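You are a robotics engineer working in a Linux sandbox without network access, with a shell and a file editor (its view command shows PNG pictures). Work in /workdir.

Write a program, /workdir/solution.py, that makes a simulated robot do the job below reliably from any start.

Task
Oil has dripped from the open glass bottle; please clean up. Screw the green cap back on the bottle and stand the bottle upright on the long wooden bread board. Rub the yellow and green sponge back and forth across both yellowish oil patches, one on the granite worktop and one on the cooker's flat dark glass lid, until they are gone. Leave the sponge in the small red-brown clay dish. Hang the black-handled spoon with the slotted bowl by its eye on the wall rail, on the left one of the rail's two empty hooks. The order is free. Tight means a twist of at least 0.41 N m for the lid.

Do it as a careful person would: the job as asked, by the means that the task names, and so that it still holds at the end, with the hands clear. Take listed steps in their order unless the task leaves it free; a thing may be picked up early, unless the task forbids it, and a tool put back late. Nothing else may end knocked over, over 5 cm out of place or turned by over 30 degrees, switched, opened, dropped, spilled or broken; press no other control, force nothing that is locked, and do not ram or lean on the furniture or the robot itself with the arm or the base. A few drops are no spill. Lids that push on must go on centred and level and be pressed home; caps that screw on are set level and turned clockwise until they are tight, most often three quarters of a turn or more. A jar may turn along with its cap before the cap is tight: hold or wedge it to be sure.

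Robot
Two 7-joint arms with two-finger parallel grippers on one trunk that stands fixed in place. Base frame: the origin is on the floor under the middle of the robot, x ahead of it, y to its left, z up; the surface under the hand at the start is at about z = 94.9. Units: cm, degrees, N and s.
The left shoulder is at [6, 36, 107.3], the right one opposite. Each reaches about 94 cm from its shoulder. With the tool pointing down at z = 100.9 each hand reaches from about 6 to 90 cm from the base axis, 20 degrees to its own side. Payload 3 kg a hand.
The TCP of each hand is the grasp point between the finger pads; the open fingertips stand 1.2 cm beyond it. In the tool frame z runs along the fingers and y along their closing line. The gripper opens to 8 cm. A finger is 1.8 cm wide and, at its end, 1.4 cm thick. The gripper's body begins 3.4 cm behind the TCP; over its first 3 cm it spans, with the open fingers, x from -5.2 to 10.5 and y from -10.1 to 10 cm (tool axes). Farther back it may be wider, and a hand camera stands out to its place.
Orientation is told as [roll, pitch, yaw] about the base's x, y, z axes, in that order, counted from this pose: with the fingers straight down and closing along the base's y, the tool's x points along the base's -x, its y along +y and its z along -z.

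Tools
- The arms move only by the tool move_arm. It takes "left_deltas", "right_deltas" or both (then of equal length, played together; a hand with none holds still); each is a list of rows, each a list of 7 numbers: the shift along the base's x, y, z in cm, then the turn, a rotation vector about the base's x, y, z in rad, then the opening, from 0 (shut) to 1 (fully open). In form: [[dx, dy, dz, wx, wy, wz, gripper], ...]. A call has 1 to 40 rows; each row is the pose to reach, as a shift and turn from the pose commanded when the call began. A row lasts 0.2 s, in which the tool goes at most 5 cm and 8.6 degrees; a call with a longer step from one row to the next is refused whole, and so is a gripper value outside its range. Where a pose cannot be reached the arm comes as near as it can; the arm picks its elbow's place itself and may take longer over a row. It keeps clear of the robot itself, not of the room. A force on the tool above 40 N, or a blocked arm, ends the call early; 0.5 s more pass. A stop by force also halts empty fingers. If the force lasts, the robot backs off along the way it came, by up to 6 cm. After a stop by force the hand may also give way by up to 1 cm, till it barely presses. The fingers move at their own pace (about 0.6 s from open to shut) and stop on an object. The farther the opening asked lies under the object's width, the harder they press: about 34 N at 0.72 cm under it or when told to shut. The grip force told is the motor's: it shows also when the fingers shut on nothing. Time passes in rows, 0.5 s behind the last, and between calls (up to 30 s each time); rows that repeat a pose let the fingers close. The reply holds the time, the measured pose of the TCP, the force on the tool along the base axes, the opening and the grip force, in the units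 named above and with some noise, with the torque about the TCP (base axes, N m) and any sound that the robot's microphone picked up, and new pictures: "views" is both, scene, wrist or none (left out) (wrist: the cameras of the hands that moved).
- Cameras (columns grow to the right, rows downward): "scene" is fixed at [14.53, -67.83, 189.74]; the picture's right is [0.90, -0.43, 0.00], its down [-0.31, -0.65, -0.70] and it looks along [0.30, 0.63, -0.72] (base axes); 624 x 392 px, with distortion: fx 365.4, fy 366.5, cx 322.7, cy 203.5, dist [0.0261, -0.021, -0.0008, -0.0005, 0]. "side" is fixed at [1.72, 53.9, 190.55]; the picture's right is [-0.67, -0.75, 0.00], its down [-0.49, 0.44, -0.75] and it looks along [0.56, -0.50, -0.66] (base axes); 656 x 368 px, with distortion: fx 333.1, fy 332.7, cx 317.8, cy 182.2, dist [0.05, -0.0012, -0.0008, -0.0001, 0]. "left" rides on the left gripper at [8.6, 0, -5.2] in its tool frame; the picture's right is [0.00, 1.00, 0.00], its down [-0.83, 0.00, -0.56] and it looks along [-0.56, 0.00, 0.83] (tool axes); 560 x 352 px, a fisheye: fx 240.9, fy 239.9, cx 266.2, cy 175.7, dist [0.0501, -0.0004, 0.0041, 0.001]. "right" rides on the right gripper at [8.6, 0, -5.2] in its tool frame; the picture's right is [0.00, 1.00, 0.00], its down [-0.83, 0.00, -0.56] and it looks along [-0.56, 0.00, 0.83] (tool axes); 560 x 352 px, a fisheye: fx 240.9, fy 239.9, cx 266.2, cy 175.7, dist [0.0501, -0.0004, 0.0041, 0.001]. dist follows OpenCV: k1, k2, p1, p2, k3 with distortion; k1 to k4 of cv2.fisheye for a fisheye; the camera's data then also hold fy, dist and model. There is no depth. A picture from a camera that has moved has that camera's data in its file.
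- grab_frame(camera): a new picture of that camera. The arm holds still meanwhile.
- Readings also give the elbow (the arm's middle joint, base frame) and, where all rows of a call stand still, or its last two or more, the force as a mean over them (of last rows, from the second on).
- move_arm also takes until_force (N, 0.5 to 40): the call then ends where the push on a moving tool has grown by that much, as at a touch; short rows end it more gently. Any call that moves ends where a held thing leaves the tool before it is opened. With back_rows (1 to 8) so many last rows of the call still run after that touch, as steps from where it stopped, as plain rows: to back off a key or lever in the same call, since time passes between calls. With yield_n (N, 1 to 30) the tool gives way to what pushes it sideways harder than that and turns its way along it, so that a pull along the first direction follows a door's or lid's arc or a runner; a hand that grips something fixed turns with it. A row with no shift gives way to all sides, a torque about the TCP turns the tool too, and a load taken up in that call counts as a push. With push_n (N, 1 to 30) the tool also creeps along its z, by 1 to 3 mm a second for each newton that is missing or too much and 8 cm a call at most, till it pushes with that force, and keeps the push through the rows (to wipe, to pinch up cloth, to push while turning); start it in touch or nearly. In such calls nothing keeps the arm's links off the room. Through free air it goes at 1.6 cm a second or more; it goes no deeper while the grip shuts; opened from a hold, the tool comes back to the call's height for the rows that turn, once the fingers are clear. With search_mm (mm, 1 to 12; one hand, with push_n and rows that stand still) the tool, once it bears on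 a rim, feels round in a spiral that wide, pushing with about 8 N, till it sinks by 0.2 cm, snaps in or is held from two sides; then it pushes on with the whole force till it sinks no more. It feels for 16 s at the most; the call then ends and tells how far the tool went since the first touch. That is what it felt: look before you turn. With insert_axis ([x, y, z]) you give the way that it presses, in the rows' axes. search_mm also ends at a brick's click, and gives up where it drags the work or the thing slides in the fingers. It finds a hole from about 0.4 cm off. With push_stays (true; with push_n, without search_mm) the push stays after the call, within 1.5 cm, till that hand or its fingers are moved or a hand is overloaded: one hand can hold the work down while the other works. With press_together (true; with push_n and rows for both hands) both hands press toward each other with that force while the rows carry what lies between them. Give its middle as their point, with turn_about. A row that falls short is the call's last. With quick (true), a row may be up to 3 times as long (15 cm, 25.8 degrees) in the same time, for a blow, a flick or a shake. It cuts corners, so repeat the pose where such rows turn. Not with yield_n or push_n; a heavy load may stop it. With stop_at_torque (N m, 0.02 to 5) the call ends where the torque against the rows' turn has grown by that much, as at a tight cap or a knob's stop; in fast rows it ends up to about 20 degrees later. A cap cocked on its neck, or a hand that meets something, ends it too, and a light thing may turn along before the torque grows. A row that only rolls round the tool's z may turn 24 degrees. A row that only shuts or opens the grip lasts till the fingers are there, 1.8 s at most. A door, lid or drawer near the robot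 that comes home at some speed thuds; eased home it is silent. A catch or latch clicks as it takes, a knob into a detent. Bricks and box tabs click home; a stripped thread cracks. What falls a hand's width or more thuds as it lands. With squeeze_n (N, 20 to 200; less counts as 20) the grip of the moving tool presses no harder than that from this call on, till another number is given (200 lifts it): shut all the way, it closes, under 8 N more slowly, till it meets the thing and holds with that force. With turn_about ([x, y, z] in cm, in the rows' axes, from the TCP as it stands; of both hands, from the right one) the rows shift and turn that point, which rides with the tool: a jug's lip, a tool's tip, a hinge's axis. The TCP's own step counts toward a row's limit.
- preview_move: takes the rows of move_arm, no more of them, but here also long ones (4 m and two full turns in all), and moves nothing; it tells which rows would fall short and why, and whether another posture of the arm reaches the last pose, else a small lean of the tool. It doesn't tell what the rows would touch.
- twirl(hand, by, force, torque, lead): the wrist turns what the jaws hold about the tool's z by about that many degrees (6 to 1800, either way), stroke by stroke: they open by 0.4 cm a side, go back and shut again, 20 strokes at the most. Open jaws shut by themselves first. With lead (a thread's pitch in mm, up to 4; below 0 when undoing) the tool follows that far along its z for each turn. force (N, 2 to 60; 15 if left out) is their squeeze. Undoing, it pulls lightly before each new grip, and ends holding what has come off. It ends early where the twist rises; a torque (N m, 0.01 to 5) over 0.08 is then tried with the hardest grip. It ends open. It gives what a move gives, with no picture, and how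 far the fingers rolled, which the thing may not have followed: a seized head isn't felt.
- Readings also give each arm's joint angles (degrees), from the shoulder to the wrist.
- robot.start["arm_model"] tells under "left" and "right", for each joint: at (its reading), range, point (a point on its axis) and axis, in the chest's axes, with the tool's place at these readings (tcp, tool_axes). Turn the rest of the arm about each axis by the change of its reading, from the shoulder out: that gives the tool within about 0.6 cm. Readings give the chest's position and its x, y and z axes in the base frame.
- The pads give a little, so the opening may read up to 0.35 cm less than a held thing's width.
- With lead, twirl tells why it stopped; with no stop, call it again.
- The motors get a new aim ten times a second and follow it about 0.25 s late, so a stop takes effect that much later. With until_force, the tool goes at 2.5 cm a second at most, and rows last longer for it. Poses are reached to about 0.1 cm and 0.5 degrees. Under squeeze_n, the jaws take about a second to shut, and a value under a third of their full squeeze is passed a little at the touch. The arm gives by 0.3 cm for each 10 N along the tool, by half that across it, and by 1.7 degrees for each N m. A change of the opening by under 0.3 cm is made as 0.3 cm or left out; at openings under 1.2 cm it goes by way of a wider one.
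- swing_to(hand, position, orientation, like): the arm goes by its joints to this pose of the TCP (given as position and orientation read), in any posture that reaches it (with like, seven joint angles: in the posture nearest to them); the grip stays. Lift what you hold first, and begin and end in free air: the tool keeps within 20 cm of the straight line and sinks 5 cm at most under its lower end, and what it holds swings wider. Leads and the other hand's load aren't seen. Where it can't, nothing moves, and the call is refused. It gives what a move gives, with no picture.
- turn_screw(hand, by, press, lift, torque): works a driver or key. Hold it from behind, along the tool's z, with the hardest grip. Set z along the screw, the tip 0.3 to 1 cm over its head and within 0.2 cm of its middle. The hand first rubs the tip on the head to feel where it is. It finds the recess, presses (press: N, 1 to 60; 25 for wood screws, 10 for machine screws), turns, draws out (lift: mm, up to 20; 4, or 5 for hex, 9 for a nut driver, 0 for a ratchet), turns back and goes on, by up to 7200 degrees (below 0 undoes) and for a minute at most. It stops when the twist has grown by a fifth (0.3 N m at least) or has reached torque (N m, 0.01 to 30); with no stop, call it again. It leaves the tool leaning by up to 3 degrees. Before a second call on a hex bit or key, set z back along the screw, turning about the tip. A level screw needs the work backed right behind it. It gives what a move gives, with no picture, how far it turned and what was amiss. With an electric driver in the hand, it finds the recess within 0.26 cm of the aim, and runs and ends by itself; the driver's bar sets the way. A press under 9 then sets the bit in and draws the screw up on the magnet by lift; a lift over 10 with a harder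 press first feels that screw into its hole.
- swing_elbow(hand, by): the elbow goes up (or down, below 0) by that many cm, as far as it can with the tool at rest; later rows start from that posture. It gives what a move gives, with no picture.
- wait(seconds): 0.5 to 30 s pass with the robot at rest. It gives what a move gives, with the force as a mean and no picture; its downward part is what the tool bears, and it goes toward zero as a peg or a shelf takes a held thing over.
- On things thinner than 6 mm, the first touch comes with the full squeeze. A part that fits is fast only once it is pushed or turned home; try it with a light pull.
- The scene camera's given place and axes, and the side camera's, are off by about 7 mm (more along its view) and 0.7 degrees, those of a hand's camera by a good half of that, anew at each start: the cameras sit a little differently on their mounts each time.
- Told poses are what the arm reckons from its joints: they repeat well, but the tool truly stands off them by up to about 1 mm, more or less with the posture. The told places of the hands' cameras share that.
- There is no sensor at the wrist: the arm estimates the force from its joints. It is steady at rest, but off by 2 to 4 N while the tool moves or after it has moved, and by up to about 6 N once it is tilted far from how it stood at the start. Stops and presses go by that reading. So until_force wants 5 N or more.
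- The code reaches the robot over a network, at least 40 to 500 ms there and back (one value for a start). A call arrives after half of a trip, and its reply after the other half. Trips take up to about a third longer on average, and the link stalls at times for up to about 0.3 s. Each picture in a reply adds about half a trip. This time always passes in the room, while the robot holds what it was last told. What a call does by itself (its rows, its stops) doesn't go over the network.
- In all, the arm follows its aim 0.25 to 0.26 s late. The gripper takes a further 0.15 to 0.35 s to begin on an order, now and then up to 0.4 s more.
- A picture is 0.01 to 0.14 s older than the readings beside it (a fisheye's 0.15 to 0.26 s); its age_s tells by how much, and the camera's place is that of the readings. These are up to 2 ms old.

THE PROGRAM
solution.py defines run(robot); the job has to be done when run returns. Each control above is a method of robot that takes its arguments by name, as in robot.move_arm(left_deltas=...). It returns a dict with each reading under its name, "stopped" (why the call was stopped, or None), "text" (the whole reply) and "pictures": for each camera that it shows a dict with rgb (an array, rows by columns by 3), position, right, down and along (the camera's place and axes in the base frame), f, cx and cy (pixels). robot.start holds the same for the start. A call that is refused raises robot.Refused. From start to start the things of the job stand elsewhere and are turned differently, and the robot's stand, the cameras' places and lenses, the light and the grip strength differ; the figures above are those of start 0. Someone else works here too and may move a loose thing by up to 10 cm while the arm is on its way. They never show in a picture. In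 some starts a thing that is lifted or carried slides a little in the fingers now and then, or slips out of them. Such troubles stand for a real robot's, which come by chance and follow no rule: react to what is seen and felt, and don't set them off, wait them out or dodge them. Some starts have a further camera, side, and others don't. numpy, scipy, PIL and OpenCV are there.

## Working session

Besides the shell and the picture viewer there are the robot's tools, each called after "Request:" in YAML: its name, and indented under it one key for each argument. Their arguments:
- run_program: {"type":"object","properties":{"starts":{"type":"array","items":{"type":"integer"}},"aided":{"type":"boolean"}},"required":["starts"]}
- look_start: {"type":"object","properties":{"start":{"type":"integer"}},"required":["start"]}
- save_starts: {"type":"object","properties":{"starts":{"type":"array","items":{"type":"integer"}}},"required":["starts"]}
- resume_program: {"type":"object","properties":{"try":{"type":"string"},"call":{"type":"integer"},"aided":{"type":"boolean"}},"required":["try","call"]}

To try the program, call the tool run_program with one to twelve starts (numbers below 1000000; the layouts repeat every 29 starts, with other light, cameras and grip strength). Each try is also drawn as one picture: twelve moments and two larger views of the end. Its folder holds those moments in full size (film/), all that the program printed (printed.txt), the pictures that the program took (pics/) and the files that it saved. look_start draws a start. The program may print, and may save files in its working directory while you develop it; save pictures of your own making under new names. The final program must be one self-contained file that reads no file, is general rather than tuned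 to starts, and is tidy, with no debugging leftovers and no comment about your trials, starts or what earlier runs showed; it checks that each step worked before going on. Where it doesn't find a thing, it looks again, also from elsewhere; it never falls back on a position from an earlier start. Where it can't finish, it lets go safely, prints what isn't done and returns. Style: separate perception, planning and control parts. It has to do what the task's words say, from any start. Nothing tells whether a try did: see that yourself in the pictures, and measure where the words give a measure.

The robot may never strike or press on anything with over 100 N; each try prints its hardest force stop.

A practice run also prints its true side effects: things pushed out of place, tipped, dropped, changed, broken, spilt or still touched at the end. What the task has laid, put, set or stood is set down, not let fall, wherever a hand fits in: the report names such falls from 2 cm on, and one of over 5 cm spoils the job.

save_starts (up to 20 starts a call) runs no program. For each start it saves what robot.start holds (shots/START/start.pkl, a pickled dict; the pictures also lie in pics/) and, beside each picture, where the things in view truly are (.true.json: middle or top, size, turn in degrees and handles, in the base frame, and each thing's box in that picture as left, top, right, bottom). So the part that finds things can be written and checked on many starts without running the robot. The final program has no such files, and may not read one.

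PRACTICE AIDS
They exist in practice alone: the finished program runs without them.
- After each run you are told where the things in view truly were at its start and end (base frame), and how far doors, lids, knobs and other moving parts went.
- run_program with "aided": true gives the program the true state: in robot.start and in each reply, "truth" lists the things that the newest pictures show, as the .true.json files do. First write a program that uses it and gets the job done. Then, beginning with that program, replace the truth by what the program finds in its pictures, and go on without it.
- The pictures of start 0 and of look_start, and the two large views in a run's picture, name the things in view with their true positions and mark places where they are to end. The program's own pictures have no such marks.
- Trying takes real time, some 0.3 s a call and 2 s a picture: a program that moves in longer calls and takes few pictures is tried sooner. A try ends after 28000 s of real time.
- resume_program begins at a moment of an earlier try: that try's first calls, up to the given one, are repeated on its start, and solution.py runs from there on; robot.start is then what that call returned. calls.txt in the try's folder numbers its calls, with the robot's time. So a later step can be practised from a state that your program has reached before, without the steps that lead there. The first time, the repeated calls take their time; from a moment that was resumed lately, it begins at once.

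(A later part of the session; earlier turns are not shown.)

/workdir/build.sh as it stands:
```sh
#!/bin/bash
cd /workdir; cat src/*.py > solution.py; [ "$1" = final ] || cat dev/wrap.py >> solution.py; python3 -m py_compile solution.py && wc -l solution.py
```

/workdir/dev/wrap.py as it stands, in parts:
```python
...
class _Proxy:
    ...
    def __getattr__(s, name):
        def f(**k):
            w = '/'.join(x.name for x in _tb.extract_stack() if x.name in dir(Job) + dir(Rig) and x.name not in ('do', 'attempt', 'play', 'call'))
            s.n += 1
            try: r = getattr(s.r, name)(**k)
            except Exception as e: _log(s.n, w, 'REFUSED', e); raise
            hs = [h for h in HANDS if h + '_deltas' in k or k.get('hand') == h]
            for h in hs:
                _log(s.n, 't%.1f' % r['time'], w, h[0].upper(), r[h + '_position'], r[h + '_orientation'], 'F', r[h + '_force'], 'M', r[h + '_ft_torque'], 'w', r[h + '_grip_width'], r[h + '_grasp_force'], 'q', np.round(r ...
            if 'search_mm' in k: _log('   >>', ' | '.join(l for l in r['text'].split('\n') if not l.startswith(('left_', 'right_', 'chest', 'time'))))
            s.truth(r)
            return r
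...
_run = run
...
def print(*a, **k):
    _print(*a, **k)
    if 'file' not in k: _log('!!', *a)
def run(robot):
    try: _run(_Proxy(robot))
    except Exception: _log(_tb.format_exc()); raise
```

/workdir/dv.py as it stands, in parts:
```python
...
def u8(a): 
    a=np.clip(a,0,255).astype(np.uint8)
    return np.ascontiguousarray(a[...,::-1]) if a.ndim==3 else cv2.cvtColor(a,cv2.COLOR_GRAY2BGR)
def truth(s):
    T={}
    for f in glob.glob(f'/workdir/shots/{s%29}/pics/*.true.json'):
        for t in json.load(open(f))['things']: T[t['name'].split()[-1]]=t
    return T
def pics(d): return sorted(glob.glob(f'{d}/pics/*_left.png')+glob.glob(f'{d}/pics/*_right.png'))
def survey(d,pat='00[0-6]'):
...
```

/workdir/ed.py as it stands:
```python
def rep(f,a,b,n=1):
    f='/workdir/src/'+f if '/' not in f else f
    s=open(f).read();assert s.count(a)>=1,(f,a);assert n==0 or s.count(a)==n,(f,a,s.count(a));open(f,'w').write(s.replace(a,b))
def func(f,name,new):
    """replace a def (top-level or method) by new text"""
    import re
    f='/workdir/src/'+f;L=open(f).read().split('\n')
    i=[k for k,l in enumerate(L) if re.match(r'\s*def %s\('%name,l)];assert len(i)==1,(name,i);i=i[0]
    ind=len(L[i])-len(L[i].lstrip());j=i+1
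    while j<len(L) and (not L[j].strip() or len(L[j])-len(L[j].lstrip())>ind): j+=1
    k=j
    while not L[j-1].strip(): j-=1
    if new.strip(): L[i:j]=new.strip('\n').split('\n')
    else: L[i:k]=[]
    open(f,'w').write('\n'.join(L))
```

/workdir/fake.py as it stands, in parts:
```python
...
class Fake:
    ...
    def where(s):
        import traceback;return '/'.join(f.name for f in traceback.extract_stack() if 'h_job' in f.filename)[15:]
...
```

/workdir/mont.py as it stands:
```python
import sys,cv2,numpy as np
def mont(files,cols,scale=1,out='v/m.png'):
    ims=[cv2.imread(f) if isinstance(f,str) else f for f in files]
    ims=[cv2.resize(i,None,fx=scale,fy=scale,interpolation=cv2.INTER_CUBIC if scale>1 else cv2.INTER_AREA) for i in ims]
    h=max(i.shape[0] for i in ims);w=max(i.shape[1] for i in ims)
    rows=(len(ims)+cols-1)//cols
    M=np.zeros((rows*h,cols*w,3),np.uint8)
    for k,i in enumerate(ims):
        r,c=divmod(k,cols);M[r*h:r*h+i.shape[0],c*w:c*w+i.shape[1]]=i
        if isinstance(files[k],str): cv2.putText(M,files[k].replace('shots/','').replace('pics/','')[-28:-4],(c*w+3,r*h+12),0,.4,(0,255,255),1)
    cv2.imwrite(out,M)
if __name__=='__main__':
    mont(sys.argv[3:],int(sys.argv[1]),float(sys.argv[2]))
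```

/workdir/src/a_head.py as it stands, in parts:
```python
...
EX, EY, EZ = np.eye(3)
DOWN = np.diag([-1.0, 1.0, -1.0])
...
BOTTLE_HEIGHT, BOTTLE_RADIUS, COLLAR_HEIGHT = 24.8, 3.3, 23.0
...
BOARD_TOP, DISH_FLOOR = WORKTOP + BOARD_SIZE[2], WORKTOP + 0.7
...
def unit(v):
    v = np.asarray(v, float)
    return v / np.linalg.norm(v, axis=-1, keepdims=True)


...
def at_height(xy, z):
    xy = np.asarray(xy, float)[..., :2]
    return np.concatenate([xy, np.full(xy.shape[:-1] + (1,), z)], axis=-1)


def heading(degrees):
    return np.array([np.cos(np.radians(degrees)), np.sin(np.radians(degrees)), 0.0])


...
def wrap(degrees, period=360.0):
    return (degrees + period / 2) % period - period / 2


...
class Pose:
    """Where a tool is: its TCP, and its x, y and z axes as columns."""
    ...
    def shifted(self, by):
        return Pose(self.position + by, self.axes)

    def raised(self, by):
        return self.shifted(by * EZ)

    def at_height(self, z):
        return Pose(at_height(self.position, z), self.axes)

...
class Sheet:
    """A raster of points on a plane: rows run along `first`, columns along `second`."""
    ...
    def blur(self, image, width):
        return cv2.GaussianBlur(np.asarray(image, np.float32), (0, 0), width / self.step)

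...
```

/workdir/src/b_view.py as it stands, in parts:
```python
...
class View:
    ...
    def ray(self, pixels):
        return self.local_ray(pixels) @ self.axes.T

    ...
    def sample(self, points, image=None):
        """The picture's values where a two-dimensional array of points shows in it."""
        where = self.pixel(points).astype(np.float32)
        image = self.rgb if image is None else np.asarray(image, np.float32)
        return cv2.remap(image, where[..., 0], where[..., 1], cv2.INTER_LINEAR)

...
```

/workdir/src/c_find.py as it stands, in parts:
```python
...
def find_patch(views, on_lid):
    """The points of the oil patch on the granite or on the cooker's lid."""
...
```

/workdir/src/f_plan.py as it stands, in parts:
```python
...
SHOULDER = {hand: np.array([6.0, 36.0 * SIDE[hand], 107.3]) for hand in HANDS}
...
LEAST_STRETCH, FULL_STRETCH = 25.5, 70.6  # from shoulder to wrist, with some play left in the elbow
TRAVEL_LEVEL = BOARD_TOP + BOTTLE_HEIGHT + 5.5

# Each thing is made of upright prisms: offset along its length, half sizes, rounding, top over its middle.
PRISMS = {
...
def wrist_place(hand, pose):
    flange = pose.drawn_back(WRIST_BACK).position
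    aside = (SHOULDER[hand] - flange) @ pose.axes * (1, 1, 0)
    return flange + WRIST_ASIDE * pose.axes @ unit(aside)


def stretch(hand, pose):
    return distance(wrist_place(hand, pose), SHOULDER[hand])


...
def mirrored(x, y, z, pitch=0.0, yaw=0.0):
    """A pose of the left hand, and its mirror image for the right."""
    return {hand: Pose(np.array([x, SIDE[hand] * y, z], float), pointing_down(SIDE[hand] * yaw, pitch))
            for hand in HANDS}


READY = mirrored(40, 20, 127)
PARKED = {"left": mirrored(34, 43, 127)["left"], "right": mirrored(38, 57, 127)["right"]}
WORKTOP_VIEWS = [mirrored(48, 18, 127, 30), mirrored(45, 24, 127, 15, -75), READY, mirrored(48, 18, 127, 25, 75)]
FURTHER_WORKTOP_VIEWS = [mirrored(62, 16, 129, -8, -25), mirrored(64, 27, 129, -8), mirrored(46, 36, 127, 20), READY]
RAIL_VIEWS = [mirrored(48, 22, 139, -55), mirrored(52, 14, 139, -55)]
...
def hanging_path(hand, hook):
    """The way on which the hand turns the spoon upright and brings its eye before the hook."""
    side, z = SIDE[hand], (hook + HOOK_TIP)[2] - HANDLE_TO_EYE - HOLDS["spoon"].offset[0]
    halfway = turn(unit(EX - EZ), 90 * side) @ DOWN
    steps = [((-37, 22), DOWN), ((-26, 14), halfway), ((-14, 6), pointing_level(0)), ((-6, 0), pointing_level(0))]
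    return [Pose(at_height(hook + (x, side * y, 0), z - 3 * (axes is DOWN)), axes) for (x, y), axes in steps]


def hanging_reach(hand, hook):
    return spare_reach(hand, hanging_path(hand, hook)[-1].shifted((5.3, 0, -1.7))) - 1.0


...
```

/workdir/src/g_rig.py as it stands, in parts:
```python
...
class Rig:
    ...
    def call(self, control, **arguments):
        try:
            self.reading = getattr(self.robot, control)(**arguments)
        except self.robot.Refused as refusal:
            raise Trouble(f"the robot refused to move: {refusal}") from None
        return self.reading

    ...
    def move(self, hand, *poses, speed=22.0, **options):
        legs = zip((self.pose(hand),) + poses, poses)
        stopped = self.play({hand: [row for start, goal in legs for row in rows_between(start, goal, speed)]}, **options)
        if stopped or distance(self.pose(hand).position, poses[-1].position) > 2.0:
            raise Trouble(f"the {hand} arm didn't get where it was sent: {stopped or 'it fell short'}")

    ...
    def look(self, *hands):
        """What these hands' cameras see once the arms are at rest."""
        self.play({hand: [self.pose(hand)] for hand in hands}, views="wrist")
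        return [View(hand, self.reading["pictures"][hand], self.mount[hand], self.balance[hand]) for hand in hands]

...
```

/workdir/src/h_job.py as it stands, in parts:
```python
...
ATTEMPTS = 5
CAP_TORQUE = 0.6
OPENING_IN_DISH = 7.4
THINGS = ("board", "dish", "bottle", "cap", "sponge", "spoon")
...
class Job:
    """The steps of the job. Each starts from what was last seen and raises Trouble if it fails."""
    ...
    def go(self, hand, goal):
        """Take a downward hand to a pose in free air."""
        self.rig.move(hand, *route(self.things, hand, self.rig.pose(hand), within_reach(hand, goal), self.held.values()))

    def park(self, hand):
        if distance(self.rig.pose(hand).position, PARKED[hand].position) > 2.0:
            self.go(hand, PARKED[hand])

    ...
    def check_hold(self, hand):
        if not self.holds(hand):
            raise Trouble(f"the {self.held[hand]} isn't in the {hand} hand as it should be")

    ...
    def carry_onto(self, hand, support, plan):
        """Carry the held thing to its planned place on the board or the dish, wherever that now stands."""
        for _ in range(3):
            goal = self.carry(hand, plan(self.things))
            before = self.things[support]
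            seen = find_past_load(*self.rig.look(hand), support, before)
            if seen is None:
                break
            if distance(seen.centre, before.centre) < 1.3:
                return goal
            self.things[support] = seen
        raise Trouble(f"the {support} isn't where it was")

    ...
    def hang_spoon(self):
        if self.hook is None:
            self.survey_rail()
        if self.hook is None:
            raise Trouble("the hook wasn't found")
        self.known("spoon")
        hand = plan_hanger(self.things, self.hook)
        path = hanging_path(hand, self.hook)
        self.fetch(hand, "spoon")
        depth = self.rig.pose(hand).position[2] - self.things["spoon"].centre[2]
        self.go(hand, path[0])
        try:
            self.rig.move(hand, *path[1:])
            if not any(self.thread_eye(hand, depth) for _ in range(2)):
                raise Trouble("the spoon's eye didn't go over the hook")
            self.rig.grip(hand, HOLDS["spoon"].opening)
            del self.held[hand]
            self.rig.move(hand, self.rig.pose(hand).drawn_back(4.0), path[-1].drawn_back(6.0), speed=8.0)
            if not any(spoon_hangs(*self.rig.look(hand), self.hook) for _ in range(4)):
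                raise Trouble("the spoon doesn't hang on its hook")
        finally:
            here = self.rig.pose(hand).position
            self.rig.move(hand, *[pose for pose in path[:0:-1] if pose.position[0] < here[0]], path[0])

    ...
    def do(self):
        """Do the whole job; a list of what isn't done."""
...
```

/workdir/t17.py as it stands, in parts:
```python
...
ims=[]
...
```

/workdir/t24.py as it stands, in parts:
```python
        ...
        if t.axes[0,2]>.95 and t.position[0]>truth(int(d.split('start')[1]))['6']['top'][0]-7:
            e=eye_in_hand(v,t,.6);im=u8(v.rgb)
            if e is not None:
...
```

View /workdir/v/m.png

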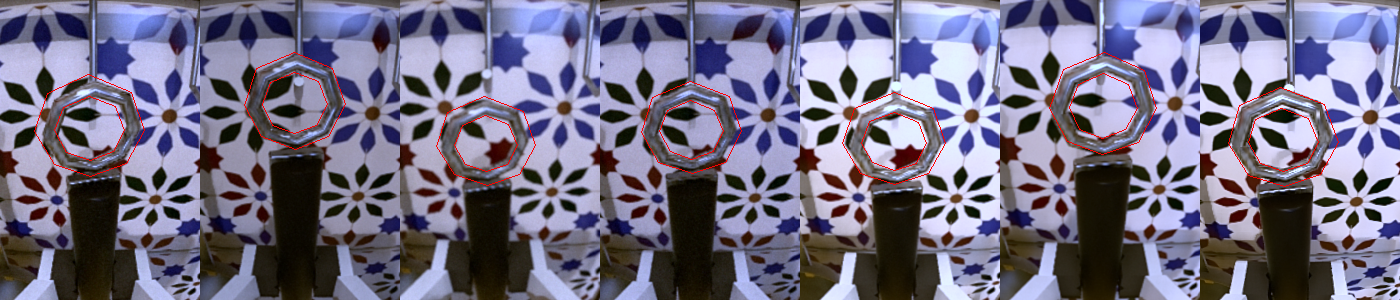

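```bash
cd /workdir && cat > t23.py <<'EOF'
from dv import *
R=[];ims=[]
for d in sorted(glob.glob('runs/00[78]*')):
  vs,mk=survey(d);o=np.array(truth(int(d.split('start')[1]))['6']['top'])-[84.8,-13,137.1]
  for f in pics(d)[10:14]:
    v=mk(f);im=v.rgb
    m=(im[...,0]>1.8*im[...,1])&(im[...,0]>25);m[150:]=0;m[:,:300]=0;lab,k=ndimage.label(ndimage.binary_opening(m,np.ones((7,7))))
    if len(ims)<4: ims.append(u8(im))
mont(ims,2,1)
EOF
python3 t23.py
```

```text
(no output)
```

View /workdir/v/m.png

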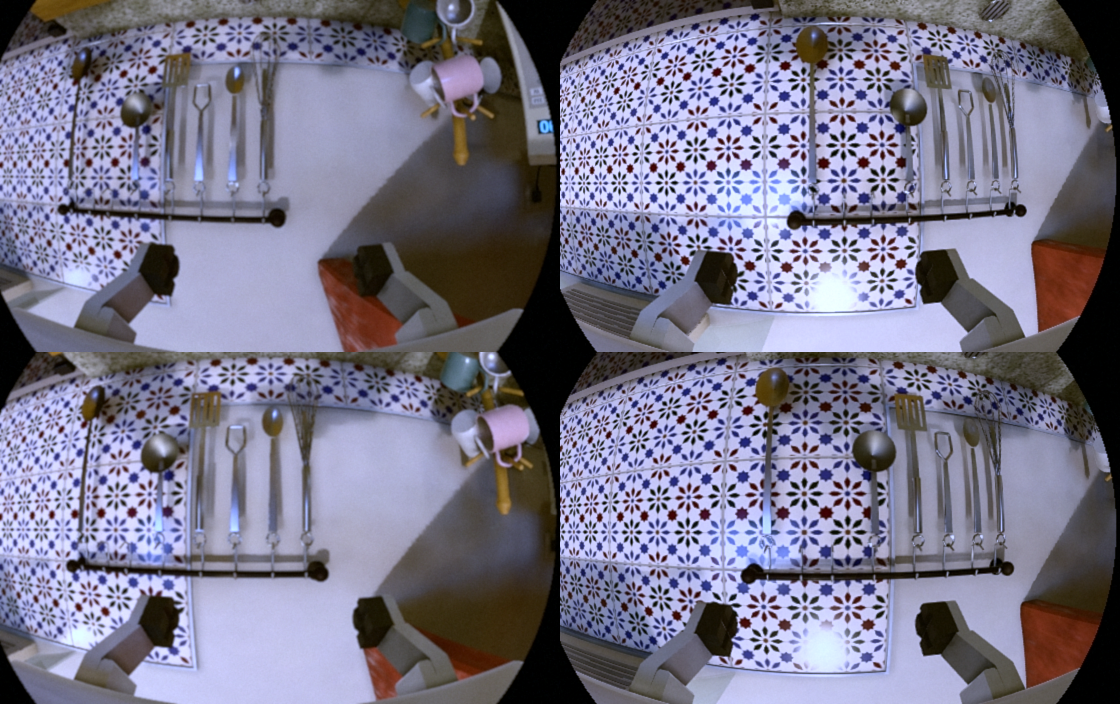

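```bash
cd /workdir && cat > t23.py <<'EOF'
from dv import *
R=[]
for d in sorted(glob.glob('runs/00[78]*')):
  vs,mk=survey(d);o=np.array(truth(int(d.split('start')[1]))['6']['top'])-[84.8,-13,137.1]
  for f in pics(d)[10:14]:
    v=mk(f);im=v.rgb
    m=(im[...,0]>1.8*im[...,1])&(im[...,0]>45);m[:200]=0;m[:,:280]=0;m=ndimage.binary_opening(m,np.ones((5,5)))
    cols=np.where(m.any(0))[0][4:-4:3]
    if not len(cols): continue
    px=np.array([[c,np.where(m[:,c])[0].min()-.5] for c in cols],float)
    R+=[np.r_[v.position-o,x] for x in v.ray(px)]
R=np.array(R);print(len(R))
def res(v):
    n=unit(np.cross(heading(v[1])*v[2]+v[0]*EZ-R[:,:3],heading(v[1]+90)));return (n*R[:,3:]).sum(1)*240
for z0 in (148,153,158):
  s=optimize.least_squares(res,[z0,65,64],loss='cauchy',f_scale=2);s=optimize.least_squares(res,s.x,loss='cauchy',f_scale=.7);print(s.x,np.median(abs(s.fun)),s.cost)
g=abs(s.fun)<1.5;P=R[g,:3]+R[g,3:]*((s.x[0]-R[g,2])/R[g,5])[:,None];print(P.min(0),P.max(0))
EOF
python3 t23.py; grep -m1 '^118 ' runs/008_start32/log.txt
```

```text
911
[152.19  70.51  64.62] 1.0224567008535557 482.3215021585426
[152.19  70.51  64.62] 1.0224567001487461 482.32150215854347
[152.19  70.51  64.62] 1.0224566991440565 482.32150215852687
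[ 57.07  34.37 152.19] [ 89.91  48.97 152.19]
118 t328.3 let_go/go/move L [37.3, 48.84, 124.96] [-0.3, 0.5, -0.2] F [0.8, 0.6, 0.2] M [-0.08, 0.21, 0.09] w 7.44 0.1 q [  9 -42 -20 127 -13  93  -8] stopped in row 2 (left hand): the arm was blocked (hand on something outside); the commanded pose is now the measured one 
```

```bash
cd /workdir && python3 - <<'EOF'
from ed import *
J='h_job.py';P='f_plan.py'
rep(P,'TRAVEL_LEVEL = BOARD_TOP + BOTTLE_HEIGHT + 5.5\n','''TRAVEL_LEVEL = BOARD_TOP + BOTTLE_HEIGHT + 5.5
CABINET_UNDERSIDE, CABINET_BEARING, CABINET_DISTANCE = 152.0, 70.0, 63.0  # the wall cabinet on the left
''')
func(P,'within_reach','''
def fouls_cabinet(hand, pose):
    wrist = wrist_place(hand, pose)
    return wrist[2] > CABINET_UNDERSIDE - 10 and wrist @ heading(CABINET_BEARING) > CABINET_DISTANCE - 19


def within_reach(hand, pose):
    """The pose, drawn in towards the shoulder and out from under the wall cabinet as far as need be."""
    while stretch(hand, pose) > FULL_STRETCH:
        pose = pose.shifted(0.25 * unit(at_height(SHOULDER[hand] - pose.position, 0)))
    while fouls_cabinet(hand, pose):
        pose = pose.shifted(-0.25 * heading(CABINET_BEARING))
    return pose
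''')
rep(P,'mirrored(34, 43, 127)["left"]','mirrored(34, 42, 121)["left"]')
rep(P,'mirrored(64, 27, 129, -8), mirrored(46, 36, 127, 20)','mirrored(64, 25, 129, -8), mirrored(36, 31, 127, 20)')
rep(P,'''def hanging_reach(''','''def lifting_path(hand, grasp, goal):
    """The way on which the hand draws the spoon out from under the hanging utensils and lifts it."""
    clear = grasp.raised(4.0).shifted(min(goal.position[0] - grasp.position[0], 0) * EX)
    return [grasp.raised(3.0), clear, within_reach(hand, clear.at_height(goal.position[2]))]


def hanging_reach(''')
rep(P,'z - 3 * (axes is DOWN)','z - 2 * (axes is DOWN)')
rep(J,'''        self.go(hand, path[0])
''','''        self.rig.move(hand, *lifting_path(hand, self.rig.pose(hand), path[0]), speed=14.0)
        self.check_hold(hand)
        self.go(hand, path[0])
''')
rep(J,'''        for _ in range(3):
            stopped = self.rig.call("twirl", hand="right", by=720, force=30, torque=CAP_TORQUE, lead=3)["stopped"]''','''        for torque in CAP_TORQUES:
            stopped = self.rig.call("twirl", hand="right", by=720, force=30, torque=torque, lead=3)["stopped"]''')
rep(J,'CAP_TORQUE = 0.6\n','CAP_TORQUES = (0.6, 0.55, 0.5)  # N m; the later ones serve if a grip slips under the first\n')
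rep('/workdir/dev/wrap.py',"if 'search_mm' in k:","if 'search_mm' in k or name == 'twirl' or 'sound' in r['text'] or 'heard' in r['text']:")
rep('/workdir/dev/wrap.py','''    try: _run(_Proxy(robot))
''','''    try:
        j = Job(_Proxy(robot)); print(j.do())
        j.park('left')
        for p in j.patches.values():
            j.go('right', Pose(p.mean(0) + (0, 3, 14), DOWN)); j.rig.look('right')
''')
EOF
./build.sh; python3 fake.py x $(seq 0 28) | cut -c1-400
```

```text
1641 solution.py
0  [] t343 calls 122 margin 16 bottle [ 0. 10.] 3.4 left bottle/bottle_held | 6.0 right bottle/set_cap_on [] 2s
1  [] t375 calls 134 margin 15 bottle [-0. 12.] 3.4 left bottle/bottle_held | 6.0 right bottle/set_cap_on [] 2s
2  [] t341 calls 122 margin 20 bottle [-0. 12.] 3.4 left bottle/bottle_held | 6.0 right bottle/set_cap_on [] 2s
3  [] t375 calls 134 margin 12 bottle [-0. 10.] 3.4 left bottle/bottle_held | 3.0 right _spoon [] 2s
4  [] t344 calls 122 margin 15 bottle [-0. 12.] 3.4 left bottle/bottle_held | 6.0 right bottle/set_cap_on [] 2s
5  [] t344 calls 122 margin 24 bottle [-0. 12.] 3.7 left bottle/bottle_held | 6.0 right bottle/set_cap_on [] 2s
6  [] t342 calls 122 margin 13 bottle [-0. 12.] 3.7 left bottle/bottle_held | 4.8 right _spoon [] 2s
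7  [] t341 calls 122 margin 2 bottle [-0. 12.] 3.4 left bottle/bottle_held | 6.0 right bottle/set_cap_on [('right', '_patches/survey/views_from', True, array([-90.,  43., 126., 113., -11.,  84., 117.]), array([ 48., -18., 127.]))] 2s
8  [] t341 calls 122 margin 11 bottle [-0. 10.] 3.4 left bottle/bottle_held | 3.0 right _spoon [] 2s
9  [] t342 calls 123 margin 16 bottle [-0. 12.] 3.4 left bottle/bottle_held | 6.0 right bottle/set_cap_on [] 2s
10  [] t374 calls 134 margin 11 bottle [-0. 12.] 3.4 left bottle/bottle_held | 4.6 left _patches/fetch/take/hover_over/go [] 2s
11  [] t343 calls 122 margin 2 bottle [-0. 12.] 3.4 left bottle/bottle_held | 6.0 right bottle/set_cap_on [('right', '_patches/survey/views_from', True, array([-90.,  43., 127., 113., -11.,  84., 117.]), array([ 48., -18., 127.]))] 2s
12  [] t344 calls 122 margin 15 bottle [-0. 12.] 3.4 left bottle/bottle_held | 6.0 right bottle/set_cap_on [] 2s
13  [] t342 calls 122 margin 7 bottle [-0. 12.] 3.7 left bottle/bottle_held | 2.9 left _round [] 2s
14  [] t341 calls 122 margin 2 bottle [ 1. 14.] 3.2 right bottle/go | 6.0 right bottle/set_cap_on [('right', '_patches/survey/views_from', True, array([-90.,  43., 126., 113., -11.,  84., 117.]), array([ 48., -18., 127.]))] 2s
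15  [] t342 calls 122 margin 13 bottle [-0. 10.] 3.4 left bottle/bottle_held | 3.0 right _spoon [] 2s
16  [] t376 calls 134 margin 2 bottle [ 1. 14.] 3.5 right bottle/go | 6.0 right bottle/set_cap_on [('right', '_patches/survey/views_from', True, array([-90.,  43., 126., 113., -11.,  84., 117.]), array([ 48., -18., 127.]))] 2s
17  [] t331 calls 121 margin 4 bottle [ -4. -18.] 3.4 left bottle/bottle_held | 6.0 right bottle/set_cap_on [] 2s
18  [] t372 calls 134 margin 15 bottle [-0. 10.] 3.4 left bottle/bottle_held | 3.0 right _spoon [] 2s
19  [] t334 calls 121 margin 23 bottle [ -4. -18.] 3.4 left bottle/bottle_held | 3.7 left _round [] 2s
20  [] t376 calls 134 margin 16 bottle [-0. 12.] 3.4 left bottle/bottle_held | 5.5 left _patches/fetch/take/hover_over/go [] 2s
21  [] t374 calls 134 margin 14 bottle [-0. 10.] 3.4 left bottle/bottle_held | 3.0 right _spoon [] 2s
22  [] t341 calls 122 margin 2 bottle [ 0. 12.] 2.6 right bottle/go | 6.0 right bottle/set_cap_on [('right', '_patches/survey/views_from', True, array([-89.,  44., 126., 113., -12.,  84., 117.]), array([ 48., -18., 127.]))] 2s
23  [] t331 calls 121 margin 21 bottle [ -4. -18.] 3.7 left bottle/bottle_held | 6.0 right bottle/set_cap_on [] 2s
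24  [] t374 calls 134 margin 15 bottle [-0. 10.] 3.4 left bottle/bottle_held | 6.0 right bottle/set_cap_on [] 2s
25  [] t334 calls 122 margin 23 bottle [  0. -17.] 3.4 left bottle/bottle_held | 5.3 left _round [] 2s
26  [] t345 calls 123 margin 15 bottle [-0. 12.] 3.4 left bottle/bottle_held | 6.0 right bottle/set_cap_on [] 2s
27  [] t344 calls 122 margin 18 bottle [-0. 12.] 3.4 left bottle/bottle_held | 1.7 left _round [] 2s
28  [] t340 calls 122 margin 9 bottle [-0. 10.] 3.4 left bottle/bottle_held | 3.0 right _spoon [] 2s
```

Request:
run_program:
  starts: [2008,3023,4011,5010,6026,7023,8020,9018]
  aided: true

```text
start 2008: the program ran to its end; ended at 451 s after 179 calls; force stops 0; side effects: none; picture: runs/009_start2008/film.png
truly, at the start (base frame, cm): screw-top oil bottle middle [52.6, 6.3, 107.3], turned 5.0 degrees; long bread board middle [70.0, -3.5, 95.7], turned -89.0 degrees; sponge middle [42.8, -19.7, 96.5]; small clay dish middle [38.4, 28.9, 96.8], turned -124.0 degrees; slotted spoon middle [66.6, 23.2, 95.7], turned -90.0 degrees; tool rail hook 6 top [84.8, -8.0, 137.1], turned -90.0 degrees
truly, at the end (base frame, cm): screw-top oil bottle middle [69.5, 7.8, 108.9], turned -5.0 degrees; long bread board middle [70.0, -3.5, 95.7], turned -89.0 degrees; sponge middle [38.4, 28.9, 97.4]; small clay dish middle [38.4, 28.9, 96.8], turned -124.0 degrees; slotted spoon middle [85.3, -8.0, 120.7], turned 78.0 degrees; tool rail hook 6 top [84.8, -8.0, 137.1], turned -90.0 degrees; cooker glass lid middle [49.1, -72.5, 94.0], turned to -0.0 degrees (shut 0.0, open 90.0); serving spoon middle [85.0, -19.5, 119.6], turned -90.0 degrees
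truly, parts that move: top green drawer slides from 0 (shut) to 390 (open) mm: 0 at the start, 0 to 0 on the way, 0 at the end; cooker glass lid turns from 0 (shut) to 90 (open) degrees: -0 at the start, -0 to -0 on the way, -0 at the end; oven dial turns from 0 (shut) to 240 (open) degrees: 0 at the start, 0 to 0 on the way, 0 at the end
Trouble: the right arm didn't get where it was sent: stopped in row 5 (right hand): the held thing left the tool; the commanded pose is now the measured one.
Trouble: the right arm didn't get where it was sent: stopped in row 5 (right hand): the held thing left the tool; the commanded pose is now the measured one.
[]

start 3023: the program ran to its end; ended at 361 s after 128 calls; force stops 0; side effects: none; picture: runs/009_start3023/film.png
truly, at the start (base frame, cm): screw-top oil bottle middle [52.6, 6.3, 107.3], turned 5.0 degrees; long bread board middle [70.0, -3.5, 95.7], turned -89.0 degrees; sponge middle [42.8, -19.7, 96.5]; small clay dish middle [38.4, 28.9, 96.8], turned -124.0 degrees; slotted spoon middle [66.6, 23.2, 95.7], turned -90.0 degrees; tool rail hook 6 top [84.8, -8.0, 137.1], turned -90.0 degrees
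truly, at the end (base frame, cm): screw-top oil bottle middle [69.3, 8.0, 108.9], turned -12.0 degrees; long bread board middle [70.0, -3.5, 95.7], turned -89.0 degrees; sponge middle [38.4, 28.9, 97.4]; small clay dish middle [38.4, 28.9, 96.8], turned -124.0 degrees; slotted spoon middle [85.1, -8.2, 120.7], turned 103.0 degrees; tool rail hook 6 top [84.8, -8.0, 137.1], turned -90.0 degrees; oven dial middle [26.8, -39.0, 83.2], turned to 0.0 degrees (shut 0.0, open 240.0); cooker glass lid middle [49.1, -72.5, 94.0], turned to -0.0 degrees (shut 0.0, open 90.0); coffee cup middle [69.2, 58.6, 119.6], turned 71.0 degrees; serving spoon middle [85.0, -19.5, 119.6], turned -90.0 degrees; coffee cup middle [69.2, 61.9, 105.1], turned 7.0 degrees; coffee cup middle [71.5, 64.8, 117.2], turned -58.0 degrees
truly, parts that move: oven dial turns from 0 (shut) to 240 (open) degrees: 0 at the start, 0 to 0 on the way, 0 at the end; cooker glass lid turns from 0 (shut) to 90 (open) degrees: -0 at the start, -0 to -0 on the way, -0 at the end
[]

start 4011: the program ran to its end; ended at 342 s after 128 calls; force stops 0; side effects: none; picture: runs/009_start4011/film.png
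truly, at the start (base frame, cm): screw-top oil bottle middle [44.0, -22.3, 107.3], turned -80.0 degrees; long bread board middle [70.0, -8.5, 95.7], turned -89.0 degrees; sponge middle [53.0, -27.4, 96.5]; small clay dish middle [43.7, 32.9, 96.8], turned 139.0 degrees; slotted spoon middle [66.6, 18.2, 95.7], turned -90.0 degrees; tool rail hook 6 top [84.8, -13.0, 137.1], turned -90.0 degrees
truly, at the end (base frame, cm): screw-top oil bottle middle [69.9, 3.1, 108.9], turned -78.0 degrees; long bread board middle [70.0, -8.5, 95.7], turned -89.0 degrees; sponge middle [43.7, 32.9, 97.3]; small clay dish middle [43.7, 32.9, 96.8], turned 139.0 degrees; slotted spoon middle [85.1, -12.9, 120.7], turned 100.0 degrees; tool rail hook 6 top [84.8, -13.0, 137.1], turned -90.0 degrees; oven dial middle [26.8, -44.0, 83.2], turned to 0.0 degrees (shut 0.0, open 240.0); cooker glass lid middle [49.1, -77.5, 94.0], turned to -0.0 degrees (shut 0.0, open 90.0); coffee cup middle [69.2, 53.6, 119.6], turned 71.0 degrees; serving spoon middle [85.0, -24.5, 119.6], turned -90.0 degrees; microwave time dial middle [62.1, 71.2, 111.9], turned to -0.0 degrees (shut 0.0, open 330.0); coffee cup middle [69.2, 56.9, 105.1], turned 7.0 degrees; coffee cup middle [71.5, 59.8, 117.2], turned -58.0 degrees; microwave stop button middle [60.2, 72.6, 105.4], slid to -0.0 (shut 0.0, open 0.3); coffee cup middle [75.9, 53.4, 117.5], turned -164.0 degrees; coffee cup middle [73.2, 52.5, 104.9], turned 137.0 degrees
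truly, parts that move: microwave time dial turns from 0 (shut) to 330 (open) degrees: -0 at the start, -0 to -0 on the way, -0 at the end; microwave stop button slides from 0 (shut) to 3 (open) mm: -0 at the start, -0 to -0 on the way, -0 at the end; microwave start button slides from 0 (shut) to 3 (open) mm: -0 at the start, -0 to -0 on the way, -0 at the end; top green drawer slides from 0 (shut) to 390 (open) mm: 0 at the start, 0 to 0 on the way, 0 at the end; oven dial turns from 0 (shut) to 240 (open) degrees: 0 at the start, 0 to 0 on the way, 0 at the end; cooker glass lid turns from 0 (shut) to 90 (open) degrees: -0 at the start, -0 to -0 on the way, -0 at the end; front left burner knob turns from 0 (shut) to 180 (open) degrees: 0 at the start, 0 to 0 on the way, 0 at the end
[]

start 5010: the program ran to its end; ended at 413 s after 129 calls; force stops 0; side effects: none; picture: runs/009_start5010/film.png
truly, at the start (base frame, cm): screw-top oil bottle middle [48.3, 6.3, 107.3], turned 110.0 degrees; long bread board middle [67.5, -5.2, 95.7], turned -92.0 degrees; sponge middle [42.5, -17.9, 96.5]; small clay dish middle [51.2, 38.1, 96.8], turned 57.0 degrees; slotted spoon middle [66.6, 23.0, 95.7], turned -90.0 degrees; tool rail hook 6 top [84.8, -8.0, 137.1], turned -90.0 degrees
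truly, at the end (base frame, cm): screw-top oil bottle middle [67.3, 6.3, 108.9], turned 97.0 degrees; long bread board middle [67.5, -5.2, 95.7], turned -92.0 degrees; sponge middle [51.2, 38.0, 97.4]; small clay dish middle [51.2, 38.1, 96.8], turned 57.0 degrees; slotted spoon middle [85.0, -8.1, 120.6], turned 93.0 degrees; tool rail hook 6 top [84.8, -8.0, 137.1], turned -90.0 degrees; cooker glass lid middle [49.1, -72.5, 94.0], turned to -0.0 degrees (shut 0.0, open 90.0); coffee cup middle [69.2, 58.6, 119.6], turned 71.0 degrees; serving spoon middle [85.0, -19.5, 119.6], turned -90.0 degrees; coffee cup middle [69.2, 61.9, 105.1], turned 7.0 degrees; coffee cup middle [71.5, 64.8, 117.2], turned -58.0 degrees
truly, parts that move: top green drawer slides from 0 (shut) to 390 (open) mm: 0 at the start, 0 to 0 on the way, 0 at the end; cooker glass lid turns from 0 (shut) to 90 (open) degrees: -0 at the start, -0 to -0 on the way, -0 at the end; microwave stop button slides from 0 (shut) to 3 (open) mm: -0 at the start, -0 to -0 on the way, -0 at the end; microwave start button slides from 0 (shut) to 3 (open) mm: -0 at the start, -0 to -0 on the way, -0 at the end; oven dial turns from 0 (shut) to 240 (open) degrees: 0 at the start, 0 to 0 on the way, 0 at the end
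[]

start 6026: the program ran to its end; ended at 341 s after 128 calls; force stops 0; side effects: none; picture: runs/009_start6026/film.png
truly, at the start (base frame, cm): screw-top oil bottle middle [52.4, 8.5, 107.3], turned -128.0 degrees; long bread board middle [70.0, 1.5, 95.7], turned -89.0 degrees; sponge middle [44.3, -14.7, 96.5]; small clay dish middle [44.8, 46.8, 96.8], turned 5.0 degrees; slotted spoon middle [66.6, 28.2, 95.7], turned -90.0 degrees; tool rail hook 6 top [84.8, -3.0, 137.1], turned -90.0 degrees
truly, at the end (base frame, cm): screw-top oil bottle middle [65.6, -16.2, 108.9], turned -160.0 degrees; long bread board middle [70.0, 1.5, 95.7], turned -89.0 degrees; sponge middle [44.8, 47.1, 97.3]; small clay dish middle [44.8, 46.9, 96.8], turned 5.0 degrees; slotted spoon middle [84.9, -3.1, 120.7], turned 104.0 degrees; tool rail hook 6 top [84.8, -3.0, 137.1], turned -90.0 degrees; lid middle [65.6, -16.2, 120.9], turned -24.0 degrees; oven dial middle [26.8, -34.0, 83.2], turned to 0.0 degrees (shut 0.0, open 240.0); cooker glass lid middle [49.1, -67.5, 94.0], turned to -0.0 degrees (shut 0.0, open 90.0); serving spoon middle [85.0, -14.5, 119.6], turned -90.0 degrees; coffee cup middle [69.2, 63.6, 119.6], turned 71.0 degrees
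truly, parts that move: top green drawer slides from 0 (shut) to 390 (open) mm: 0 at the start, 0 to 0 on the way, 0 at the end; oven dial turns from 0 (shut) to 240 (open) degrees: 0 at the start, 0 to 0 on the way, 0 at the end; cooker glass lid turns from 0 (shut) to 90 (open) degrees: -0 at the start, -0 to -0 on the way, -0 at the end; microwave time dial turns from 0 (shut) to 330 (open) degrees: -0 at the start, -0 to -0 on the way, -0 at the end; microwave start button slides from 0 (shut) to 3 (open) mm: -0 at the start, -0 to -0 on the way, -0 at the end; microwave stop button slides from 0 (shut) to 3 (open) mm: -0 at the start, -0 to -0 on the way, -0 at the end
[]

start 7023: the program ran to its end; ended at 354 s after 129 calls; force stops 0; side effects: none; picture: runs/009_start7023/film.png
truly, at the start (base frame, cm): screw-top oil bottle middle [51.7, 7.6, 107.3], turned -109.0 degrees; long bread board middle [75.0, -8.5, 95.7], turned -89.0 degrees; sponge middle [47.3, -22.9, 96.5]; small clay dish middle [48.3, 41.8, 96.8], turned 156.0 degrees; slotted spoon middle [71.6, 18.2, 95.7], turned -90.0 degrees; tool rail hook 6 top [89.8, -13.0, 137.1], turned -90.0 degrees
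truly, at the end (base frame, cm): screw-top oil bottle middle [74.8, 3.0, 108.9], turned -123.0 degrees; long bread board middle [75.0, -8.5, 95.7], turned -89.0 degrees; sponge middle [48.3, 41.9, 97.4]; small clay dish middle [48.3, 41.8, 96.8], turned 156.0 degrees; slotted spoon middle [90.0, -13.1, 120.7], turned 103.0 degrees; tool rail hook 6 top [89.8, -13.0, 137.1], turned -90.0 degrees; oven dial middle [31.8, -44.0, 83.2], turned to 0.0 degrees (shut 0.0, open 240.0); cooker glass lid middle [54.2, -77.5, 94.0], turned to -0.0 degrees (shut 0.0, open 90.0); front left burner knob middle [31.8, -57.3, 83.2], turned to 0.0 degrees (shut 0.0, open 180.0); back left burner knob middle [31.8, -64.5, 83.2], turned to 0.0 degrees (shut 0.0, open 180.0); serving spoon middle [90.1, -24.5, 119.6], turned -90.0 degrees; coffee cup middle [74.2, 53.6, 119.6], turned 71.0 degrees; middle burner knob middle [31.8, -71.8, 83.2], turned to 0.0 degrees (shut 0.0, open 180.0)
truly, parts that move: cooker glass lid turns from 0 (shut) to 90 (open) degrees: -0 at the start, -0 to -0 on the way, -0 at the end; oven dial turns from 0 (shut) to 240 (open) degrees: 0 at the start, 0 to 0 on the way, 0 at the end; front left burner knob turns from 0 (shut) to 180 (open) degrees: 0 at the start, 0 to 0 on the way, 0 at the end; back left burner knob turns from 0 (shut) to 180 (open) degrees: 0 at the start, 0 to 0 on the way, 0 at the end; microwave stop button slides from 0 (shut) to 3 (open) mm: -0 at the start, -0 to -0 on the way, -0 at the end; microwave start button slides from 0 (shut) to 3 (open) mm: -0 at the start, -0 to -0 on the way, -0 at the end; microwave time dial turns from 0 (shut) to 330 (open) degrees: -0 at the start, -0 to -0 on the way, -0 at the end; middle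 burner knob turns from 0 (shut) to 180 (open) degrees: 0 at the start, 0 to 0 on the way, 0 at the end
[]

start 8020: the program ran to its end; ended at 386 s after 140 calls; force stops 0; side effects: none; picture: runs/009_start8020/film.png
truly, at the start (base frame, cm): screw-top oil bottle middle [38.2, 10.1, 107.3], turned -161.0 degrees; long bread board middle [68.6, -6.0, 95.7], turned 86.0 degrees; sponge middle [30.8, -16.5, 96.5]; small clay dish middle [52.2, 42.6, 96.8], turned 156.0 degrees; slotted spoon middle [66.6, 23.0, 95.7], turned -90.0 degrees; tool rail hook 6 top [84.8, -8.0, 137.1], turned -90.0 degrees
truly, at the end (base frame, cm): screw-top oil bottle middle [69.5, 7.6, 108.9], turned 168.0 degrees; long bread board middle [68.6, -6.0, 95.7], turned 86.0 degrees; sponge middle [52.2, 42.6, 97.4]; small clay dish middle [52.2, 42.6, 96.8], turned 156.0 degrees; slotted spoon middle [85.0, -8.0, 120.6], turned 90.0 degrees; tool rail hook 6 top [84.8, -8.0, 137.1], turned -90.0 degrees; oven dial middle [26.8, -39.0, 83.2], turned to 0.0 degrees (shut 0.0, open 240.0); cooker glass lid middle [49.2, -72.5, 94.0], turned to -0.0 degrees (shut 0.0, open 90.0); front left burner knob middle [26.8, -52.3, 83.2], turned to 0.0 degrees (shut 0.0, open 180.0); coffee cup middle [69.2, 58.6, 119.6], turned 71.0 degrees; back left burner knob middle [26.8, -59.5, 83.2], turned to 0.0 degrees (shut 0.0, open 180.0); serving spoon middle [85.1, -19.5, 119.6], turned -90.0 degrees; coffee cup middle [69.1, 61.9, 105.1], turned 7.0 degrees; middle burner knob middle [26.8, -66.8, 83.2], turned to 0.0 degrees (shut 0.0, open 180.0)
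truly, parts that move: oven dial turns from 0 (shut) to 240 (open) degrees: 0 at the start, 0 to 0 on the way, 0 at the end; cooker glass lid turns from 0 (shut) to 90 (open) degrees: -0 at the start, -0 to -0 on the way, -0 at the end; front left burner knob turns from 0 (shut) to 180 (open) degrees: 0 at the start, 0 to 0 on the way, 0 at the end; back left burner knob turns from 0 (shut) to 180 (open) degrees: 0 at the start, 0 to 0 on the way, 0 at the end; middle burner knob turns from 0 (shut) to 180 (open) degrees: 0 at the start, 0 to 0 on the way, 0 at the end; microwave start button slides from 0 (shut) to 3 (open) mm: -0 at the start, -0 to -0 on the way, -0 at the end; microwave stop button slides from 0 (shut) to 3 (open) mm: -0 at the start, -0 to -0 on the way, -0 at the end
[]

start 9018: the program ran to its end; ended at 357 s after 128 calls; force stops 0; side effects: none; picture: runs/009_start9018/film.png
truly, at the start (base frame, cm): screw-top oil bottle middle [47.3, 5.3, 107.3], turned -117.0 degrees; long bread board middle [65.0, -3.5, 95.7], turned -89.0 degrees; sponge middle [35.0, -21.1, 96.5]; small clay dish middle [39.6, 41.6, 96.8], turned -89.0 degrees; slotted spoon middle [61.6, 23.2, 95.7], turned -90.0 degrees; tool rail hook 6 top [79.8, -8.0, 137.1], turned -90.0 degrees
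truly, at the end (base frame, cm): screw-top oil bottle middle [64.7, 6.1, 108.9], turned -135.0 degrees; long bread board middle [65.0, -3.5, 95.7], turned -89.0 degrees; sponge middle [39.6, 41.6, 97.4]; small clay dish middle [39.6, 41.6, 96.8], turned -89.0 degrees; slotted spoon middle [79.9, -8.0, 120.7], turned 102.0 degrees; tool rail hook 6 top [79.8, -8.0, 137.1], turned -90.0 degrees; coffee cup middle [64.2, 58.6, 119.6], turned 71.0 degrees; oven dial middle [21.8, -39.0, 83.2], turned to 0.0 degrees (shut 0.0, open 240.0); cooker glass lid middle [44.2, -72.5, 94.0], turned to -0.0 degrees (shut 0.0, open 90.0); front left burner knob middle [21.8, -52.3, 83.2], turned to 0.0 degrees (shut 0.0, open 180.0); coffee cup middle [64.1, 61.9, 105.1], turned 7.0 degrees; back left burner knob middle [21.8, -59.5, 83.2], turned to 0.0 degrees (shut 0.0, open 180.0); serving spoon middle [80.1, -19.5, 119.6], turned -90.0 degrees; coffee cup middle [66.4, 64.8, 117.2], turned -58.0 degrees; coffee cup middle [68.2, 57.5, 104.9], turned 137.0 degrees; microwave time dial middle [57.1, 76.3, 111.9], turned to -0.0 degrees (shut 0.0, open 330.0)
truly, parts that move: microwave time dial turns from 0 (shut) to 330 (open) degrees: -0 at the start, -0 to -0 on the way, -0 at the end; microwave start button slides from 0 (shut) to 3 (open) mm: -0 at the start, -0 to -0 on the way, -0 at the end; cooker glass lid turns from 0 (shut) to 90 (open) degrees: -0 at the start, -0 to -0 on the way, -0 at the end; microwave stop button slides from 0 (shut) to 3 (open) mm: -0 at the start, -0 to -0 on the way, -0 at the end; oven dial turns from 0 (shut) to 240 (open) degrees: 0 at the start, 0 to 0 on the way, 0 at the end; front left burner knob turns from 0 (shut) to 180 (open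) degrees: 0 at the start, 0 to 0 on the way, 0 at the end; back left burner knob turns from 0 (shut) to 180 (open) degrees: 0 at the start, 0 to 0 on the way, 0 at the end
[]
```

```bash
cd /workdir; grep -B3 -A1 'Trouble' runs/009_start2008/log.txt | cut -c1-200 | sed -E 's/  +/ /g; s/ M \[[^]]*\]//; s/ q \[[^]]*\]//' | cut -c1-150; grep -E 'find_(cap|spoon|sponge) |T spoon' runs/009_start2008/log.txt | cut -c1-70 | head -20; for d in runs/009*; do echo -n "$d "; grep -c 'hover_over/look_again' $d/log.txt | tr '\n' ' '; grep -m1 'bottle_held/grip' $d/log.txt | sed -E 's/.* w ([0-9.]+ [0-9.]+).*/\1/' | tr '\n' ' '; grep -E 'oil_left|eye_in|cap_in' $d/log.txt | sed -E 's/ +/ /g; s/ [0-9.]+s$//; s/(\.[0-9][0-9])[0-9]+/\1/g; s/_in_hand//; s/ = //' | tr '\n' ' '; grep -c 'first touch' $d/log.txt; done; grep -h '>>' runs/009*/log.txt | sed -E 's/[-0-9.]+/N/g' | sort | uniq -c | cut -c1-300; cat > t17.py <<'EOF'
from dv import *
ims=[];i2=[];i3=[]
for d in sorted(glob.glob('runs/009*')):
    vs,mk=survey(d);P=pics(d)
    for lid,f in ((0,P[-2]),(1,P[-1])):
        m=find_patch(vs,lid).mean(0);sh=Sheet(m,EX,EY,(-8,8),(-15,15),0.09);c=mk(f).sample(sh.points)
        ims.append(u8((c-sh.blur(c,0.6))*10+100) if lid else u8(c*1.2))
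mont(ims,4,1)
EOF
python3 t17.py
```

```text
110 t293.4 hang_spoon/fetch/take/grip R [57.22, 23.26, 96.28] [0.2, -0.3, -0.5] F [1.0, 1.9, 1.6] w 1.5 41.7 
111 t294.9 hang_spoon/move R [55.64, 23.14, 99.45] [0.2, -0.4, -0.5] F [-0.7, 3.7, -0.7] w 0.0 32.0 stopped in row 5 (right hand): the held thing 
 T spoon [66.3 23.6 95.7] tilt 90 yaw -91.0
!! Trouble: the right arm didn't get where it was sent: stopped in row 5 (right hand): the held thing left the tool; the commanded pose is now the mea
112 t295.9 let_go/go/move L [33.99, 42.0, 121.01] [-0.1, 0.2, -0.1] F [-1.1, -1.0, 0.5] w 7.37 0.1 
--
129 t336.0 hang_spoon/fetch/take/feel R [56.85, 23.92, 96.24] [0.0, 0.0, -1.9] F [-0.7, 2.7, 0.1] w 4.05 0.1 
130 t337.4 hang_spoon/fetch/take/grip R [56.85, 23.93, 96.25] [0.0, 0.0, -1.9] F [-0.8, 3.0, 0.4] w 1.47 41.1 
131 t338.6 hang_spoon/move R [56.02, 23.92, 99.41] [0.0, -0.1, -1.9] F [-0.3, 2.1, 0.3] w 0.0 29.2 stopped in row 5 (right hand): the held thing 
!! Trouble: the right arm didn't get where it was sent: stopped in row 5 (right hand): the held thing left the tool; the commanded pose is now the mea
132 t339.4 let_go/go/move L [33.98, 42.01, 121.0] [0.2, 0.1, 0.3] F [0.5, -1.7, 0.0] w 7.37 0.0 
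      T spoon [66.6 23.2 95.7] tilt 90 yaw -90.0
    = find_cap (([ 52.03, -10.04,  95.7 ]), -88.7)  0.4s
    = find_sponge (([ 42.76, -19.72,  96.5 ]), -91.1) [ 0.    0.   -0.
    = find_spoon (([58.15, 23.25, 95.7 ]), 0.5)  0.6s
    = find_cap (([52.03, -9.94, 95.7 ]), 0.4)  0.1s
    = find_sponge (([ 42.64, -19.73,  96.5 ]), -91.4) [0.03 0.04 0.26 
    = find_sponge (([39.  ,  6.02, 96.5 ]), -0.5) [-0.02  0.   -0.24  
    = find_sponge (([38.92,  6.09, 96.5 ]), -0.7) [ 0.04 -0.    0.25  
    = find_sponge (([38.38, 28.95, 97.2 ]), -2.2) [-0.   -0.01  0.24  
    = find_spoon (([57.99, 23.23, 95.7 ]), -0.6)  0.1s
      T spoon [66.3 23.6 95.7] tilt 90 yaw -91.0
    = find_spoon (([57.87, 23.9 , 95.7 ]), -1.1)  0.5s
    = find_spoon (([57.74, 23.88, 95.7 ]), -2.1)  0.1s
    = find_spoon (([58.07, 23.81, 95.7 ]), -1.8)  0.5s
    = find_spoon (([58.12, 23.83, 95.7 ]), -2.6)  0.1s
      T spoon [52.1 19.1 98.7] tilt 89 yaw -30.0
      T spoon [52.  19.2 97.1] tilt 90 yaw -30.0
      T spoon [52.1 19.1 95.7] tilt 90 yaw -30.0
    = find_spoon (([47.95, 11.91, 95.7 ]), 60.7)  0.1s
      T spoon [ 52.1  19.  128.8] tilt 90 yaw -30.0
runs/009_start2008 8 6.49 40.6 cap [-0.01 0.09 1.57] cap [0.01 0.09 1.57] oil_left 0.20 oil_left 0.14 eye [ 6.61 0.1 -0.03] (0.45, (1.10)) 0
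runs/009_start3023 5 6.44 35.7 cap [-0.05 0.05 1.63] cap [-0.03 0.03 1.63] oil_left 0.13 oil_left 0.17 eye [6.76 0.09 0.17] (0.38, (1.08)) 0
runs/009_start4011 5 6.4 29.1 cap [-0.08 0.03 1.58] cap [-0.04 -0. 1.58] oil_left 0.20 oil_left 0.14 eye [6.42 0.13 0.16] (0.37, (1.08)) 0
runs/009_start5010 5 6.53 36.9 cap [-0.03 0.02 1.57] cap [0.01 0.04 1.57] oil_left 0.16 oil_left 0.18 eye [6.77 0.12 0.53] (0.50, (1.00)) 1
runs/009_start6026 5 6.52 27.2 cap [0. 0.11 1.6 ] cap [-0.06 0.09 1.6 ] oil_left 0.32 oil_left 0.20 eye [5.49 0.02 0.27] (0.37, (1.06)) 0
runs/009_start7023 5 6.52 30.2 cap [0.09 0.04 1.58] cap [ 0.17 -0.01 1.58] oil_left 0.23 oil_left 0.15 eye [ 6.42 -0.11 -0. ] (0.33, (1.12)) 1
runs/009_start8020 6 6.42 33.6 cap [-0.01 0.06 1.59] cap [-0.03 0.02 1.59] oil_left 0.28 oil_left 0.16 eye [6.34 0.09 0.52] (0.40, (1.02)) 0
runs/009_start9018 5 6.4 32.1 cap [-0.05 0.05 1.6 ] cap [-0.12 0.05 1.6 ] oil_left 0.16 oil_left 0.17 eye [6.21 0.15 0.66] (0.38, (1.00)) 0
      8    >> fingers rolled: N | strokes: N | stopped: the twist at the wrist rose to the torque asked for
      2    >> right joints allow a turn about the tool's z of: [N, N] | the right tool went since the first touch: [N, N, N] | stopped in row N (right hand): it sank and bears again, or is held from two sides; the commanded pose is now the measured one
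```

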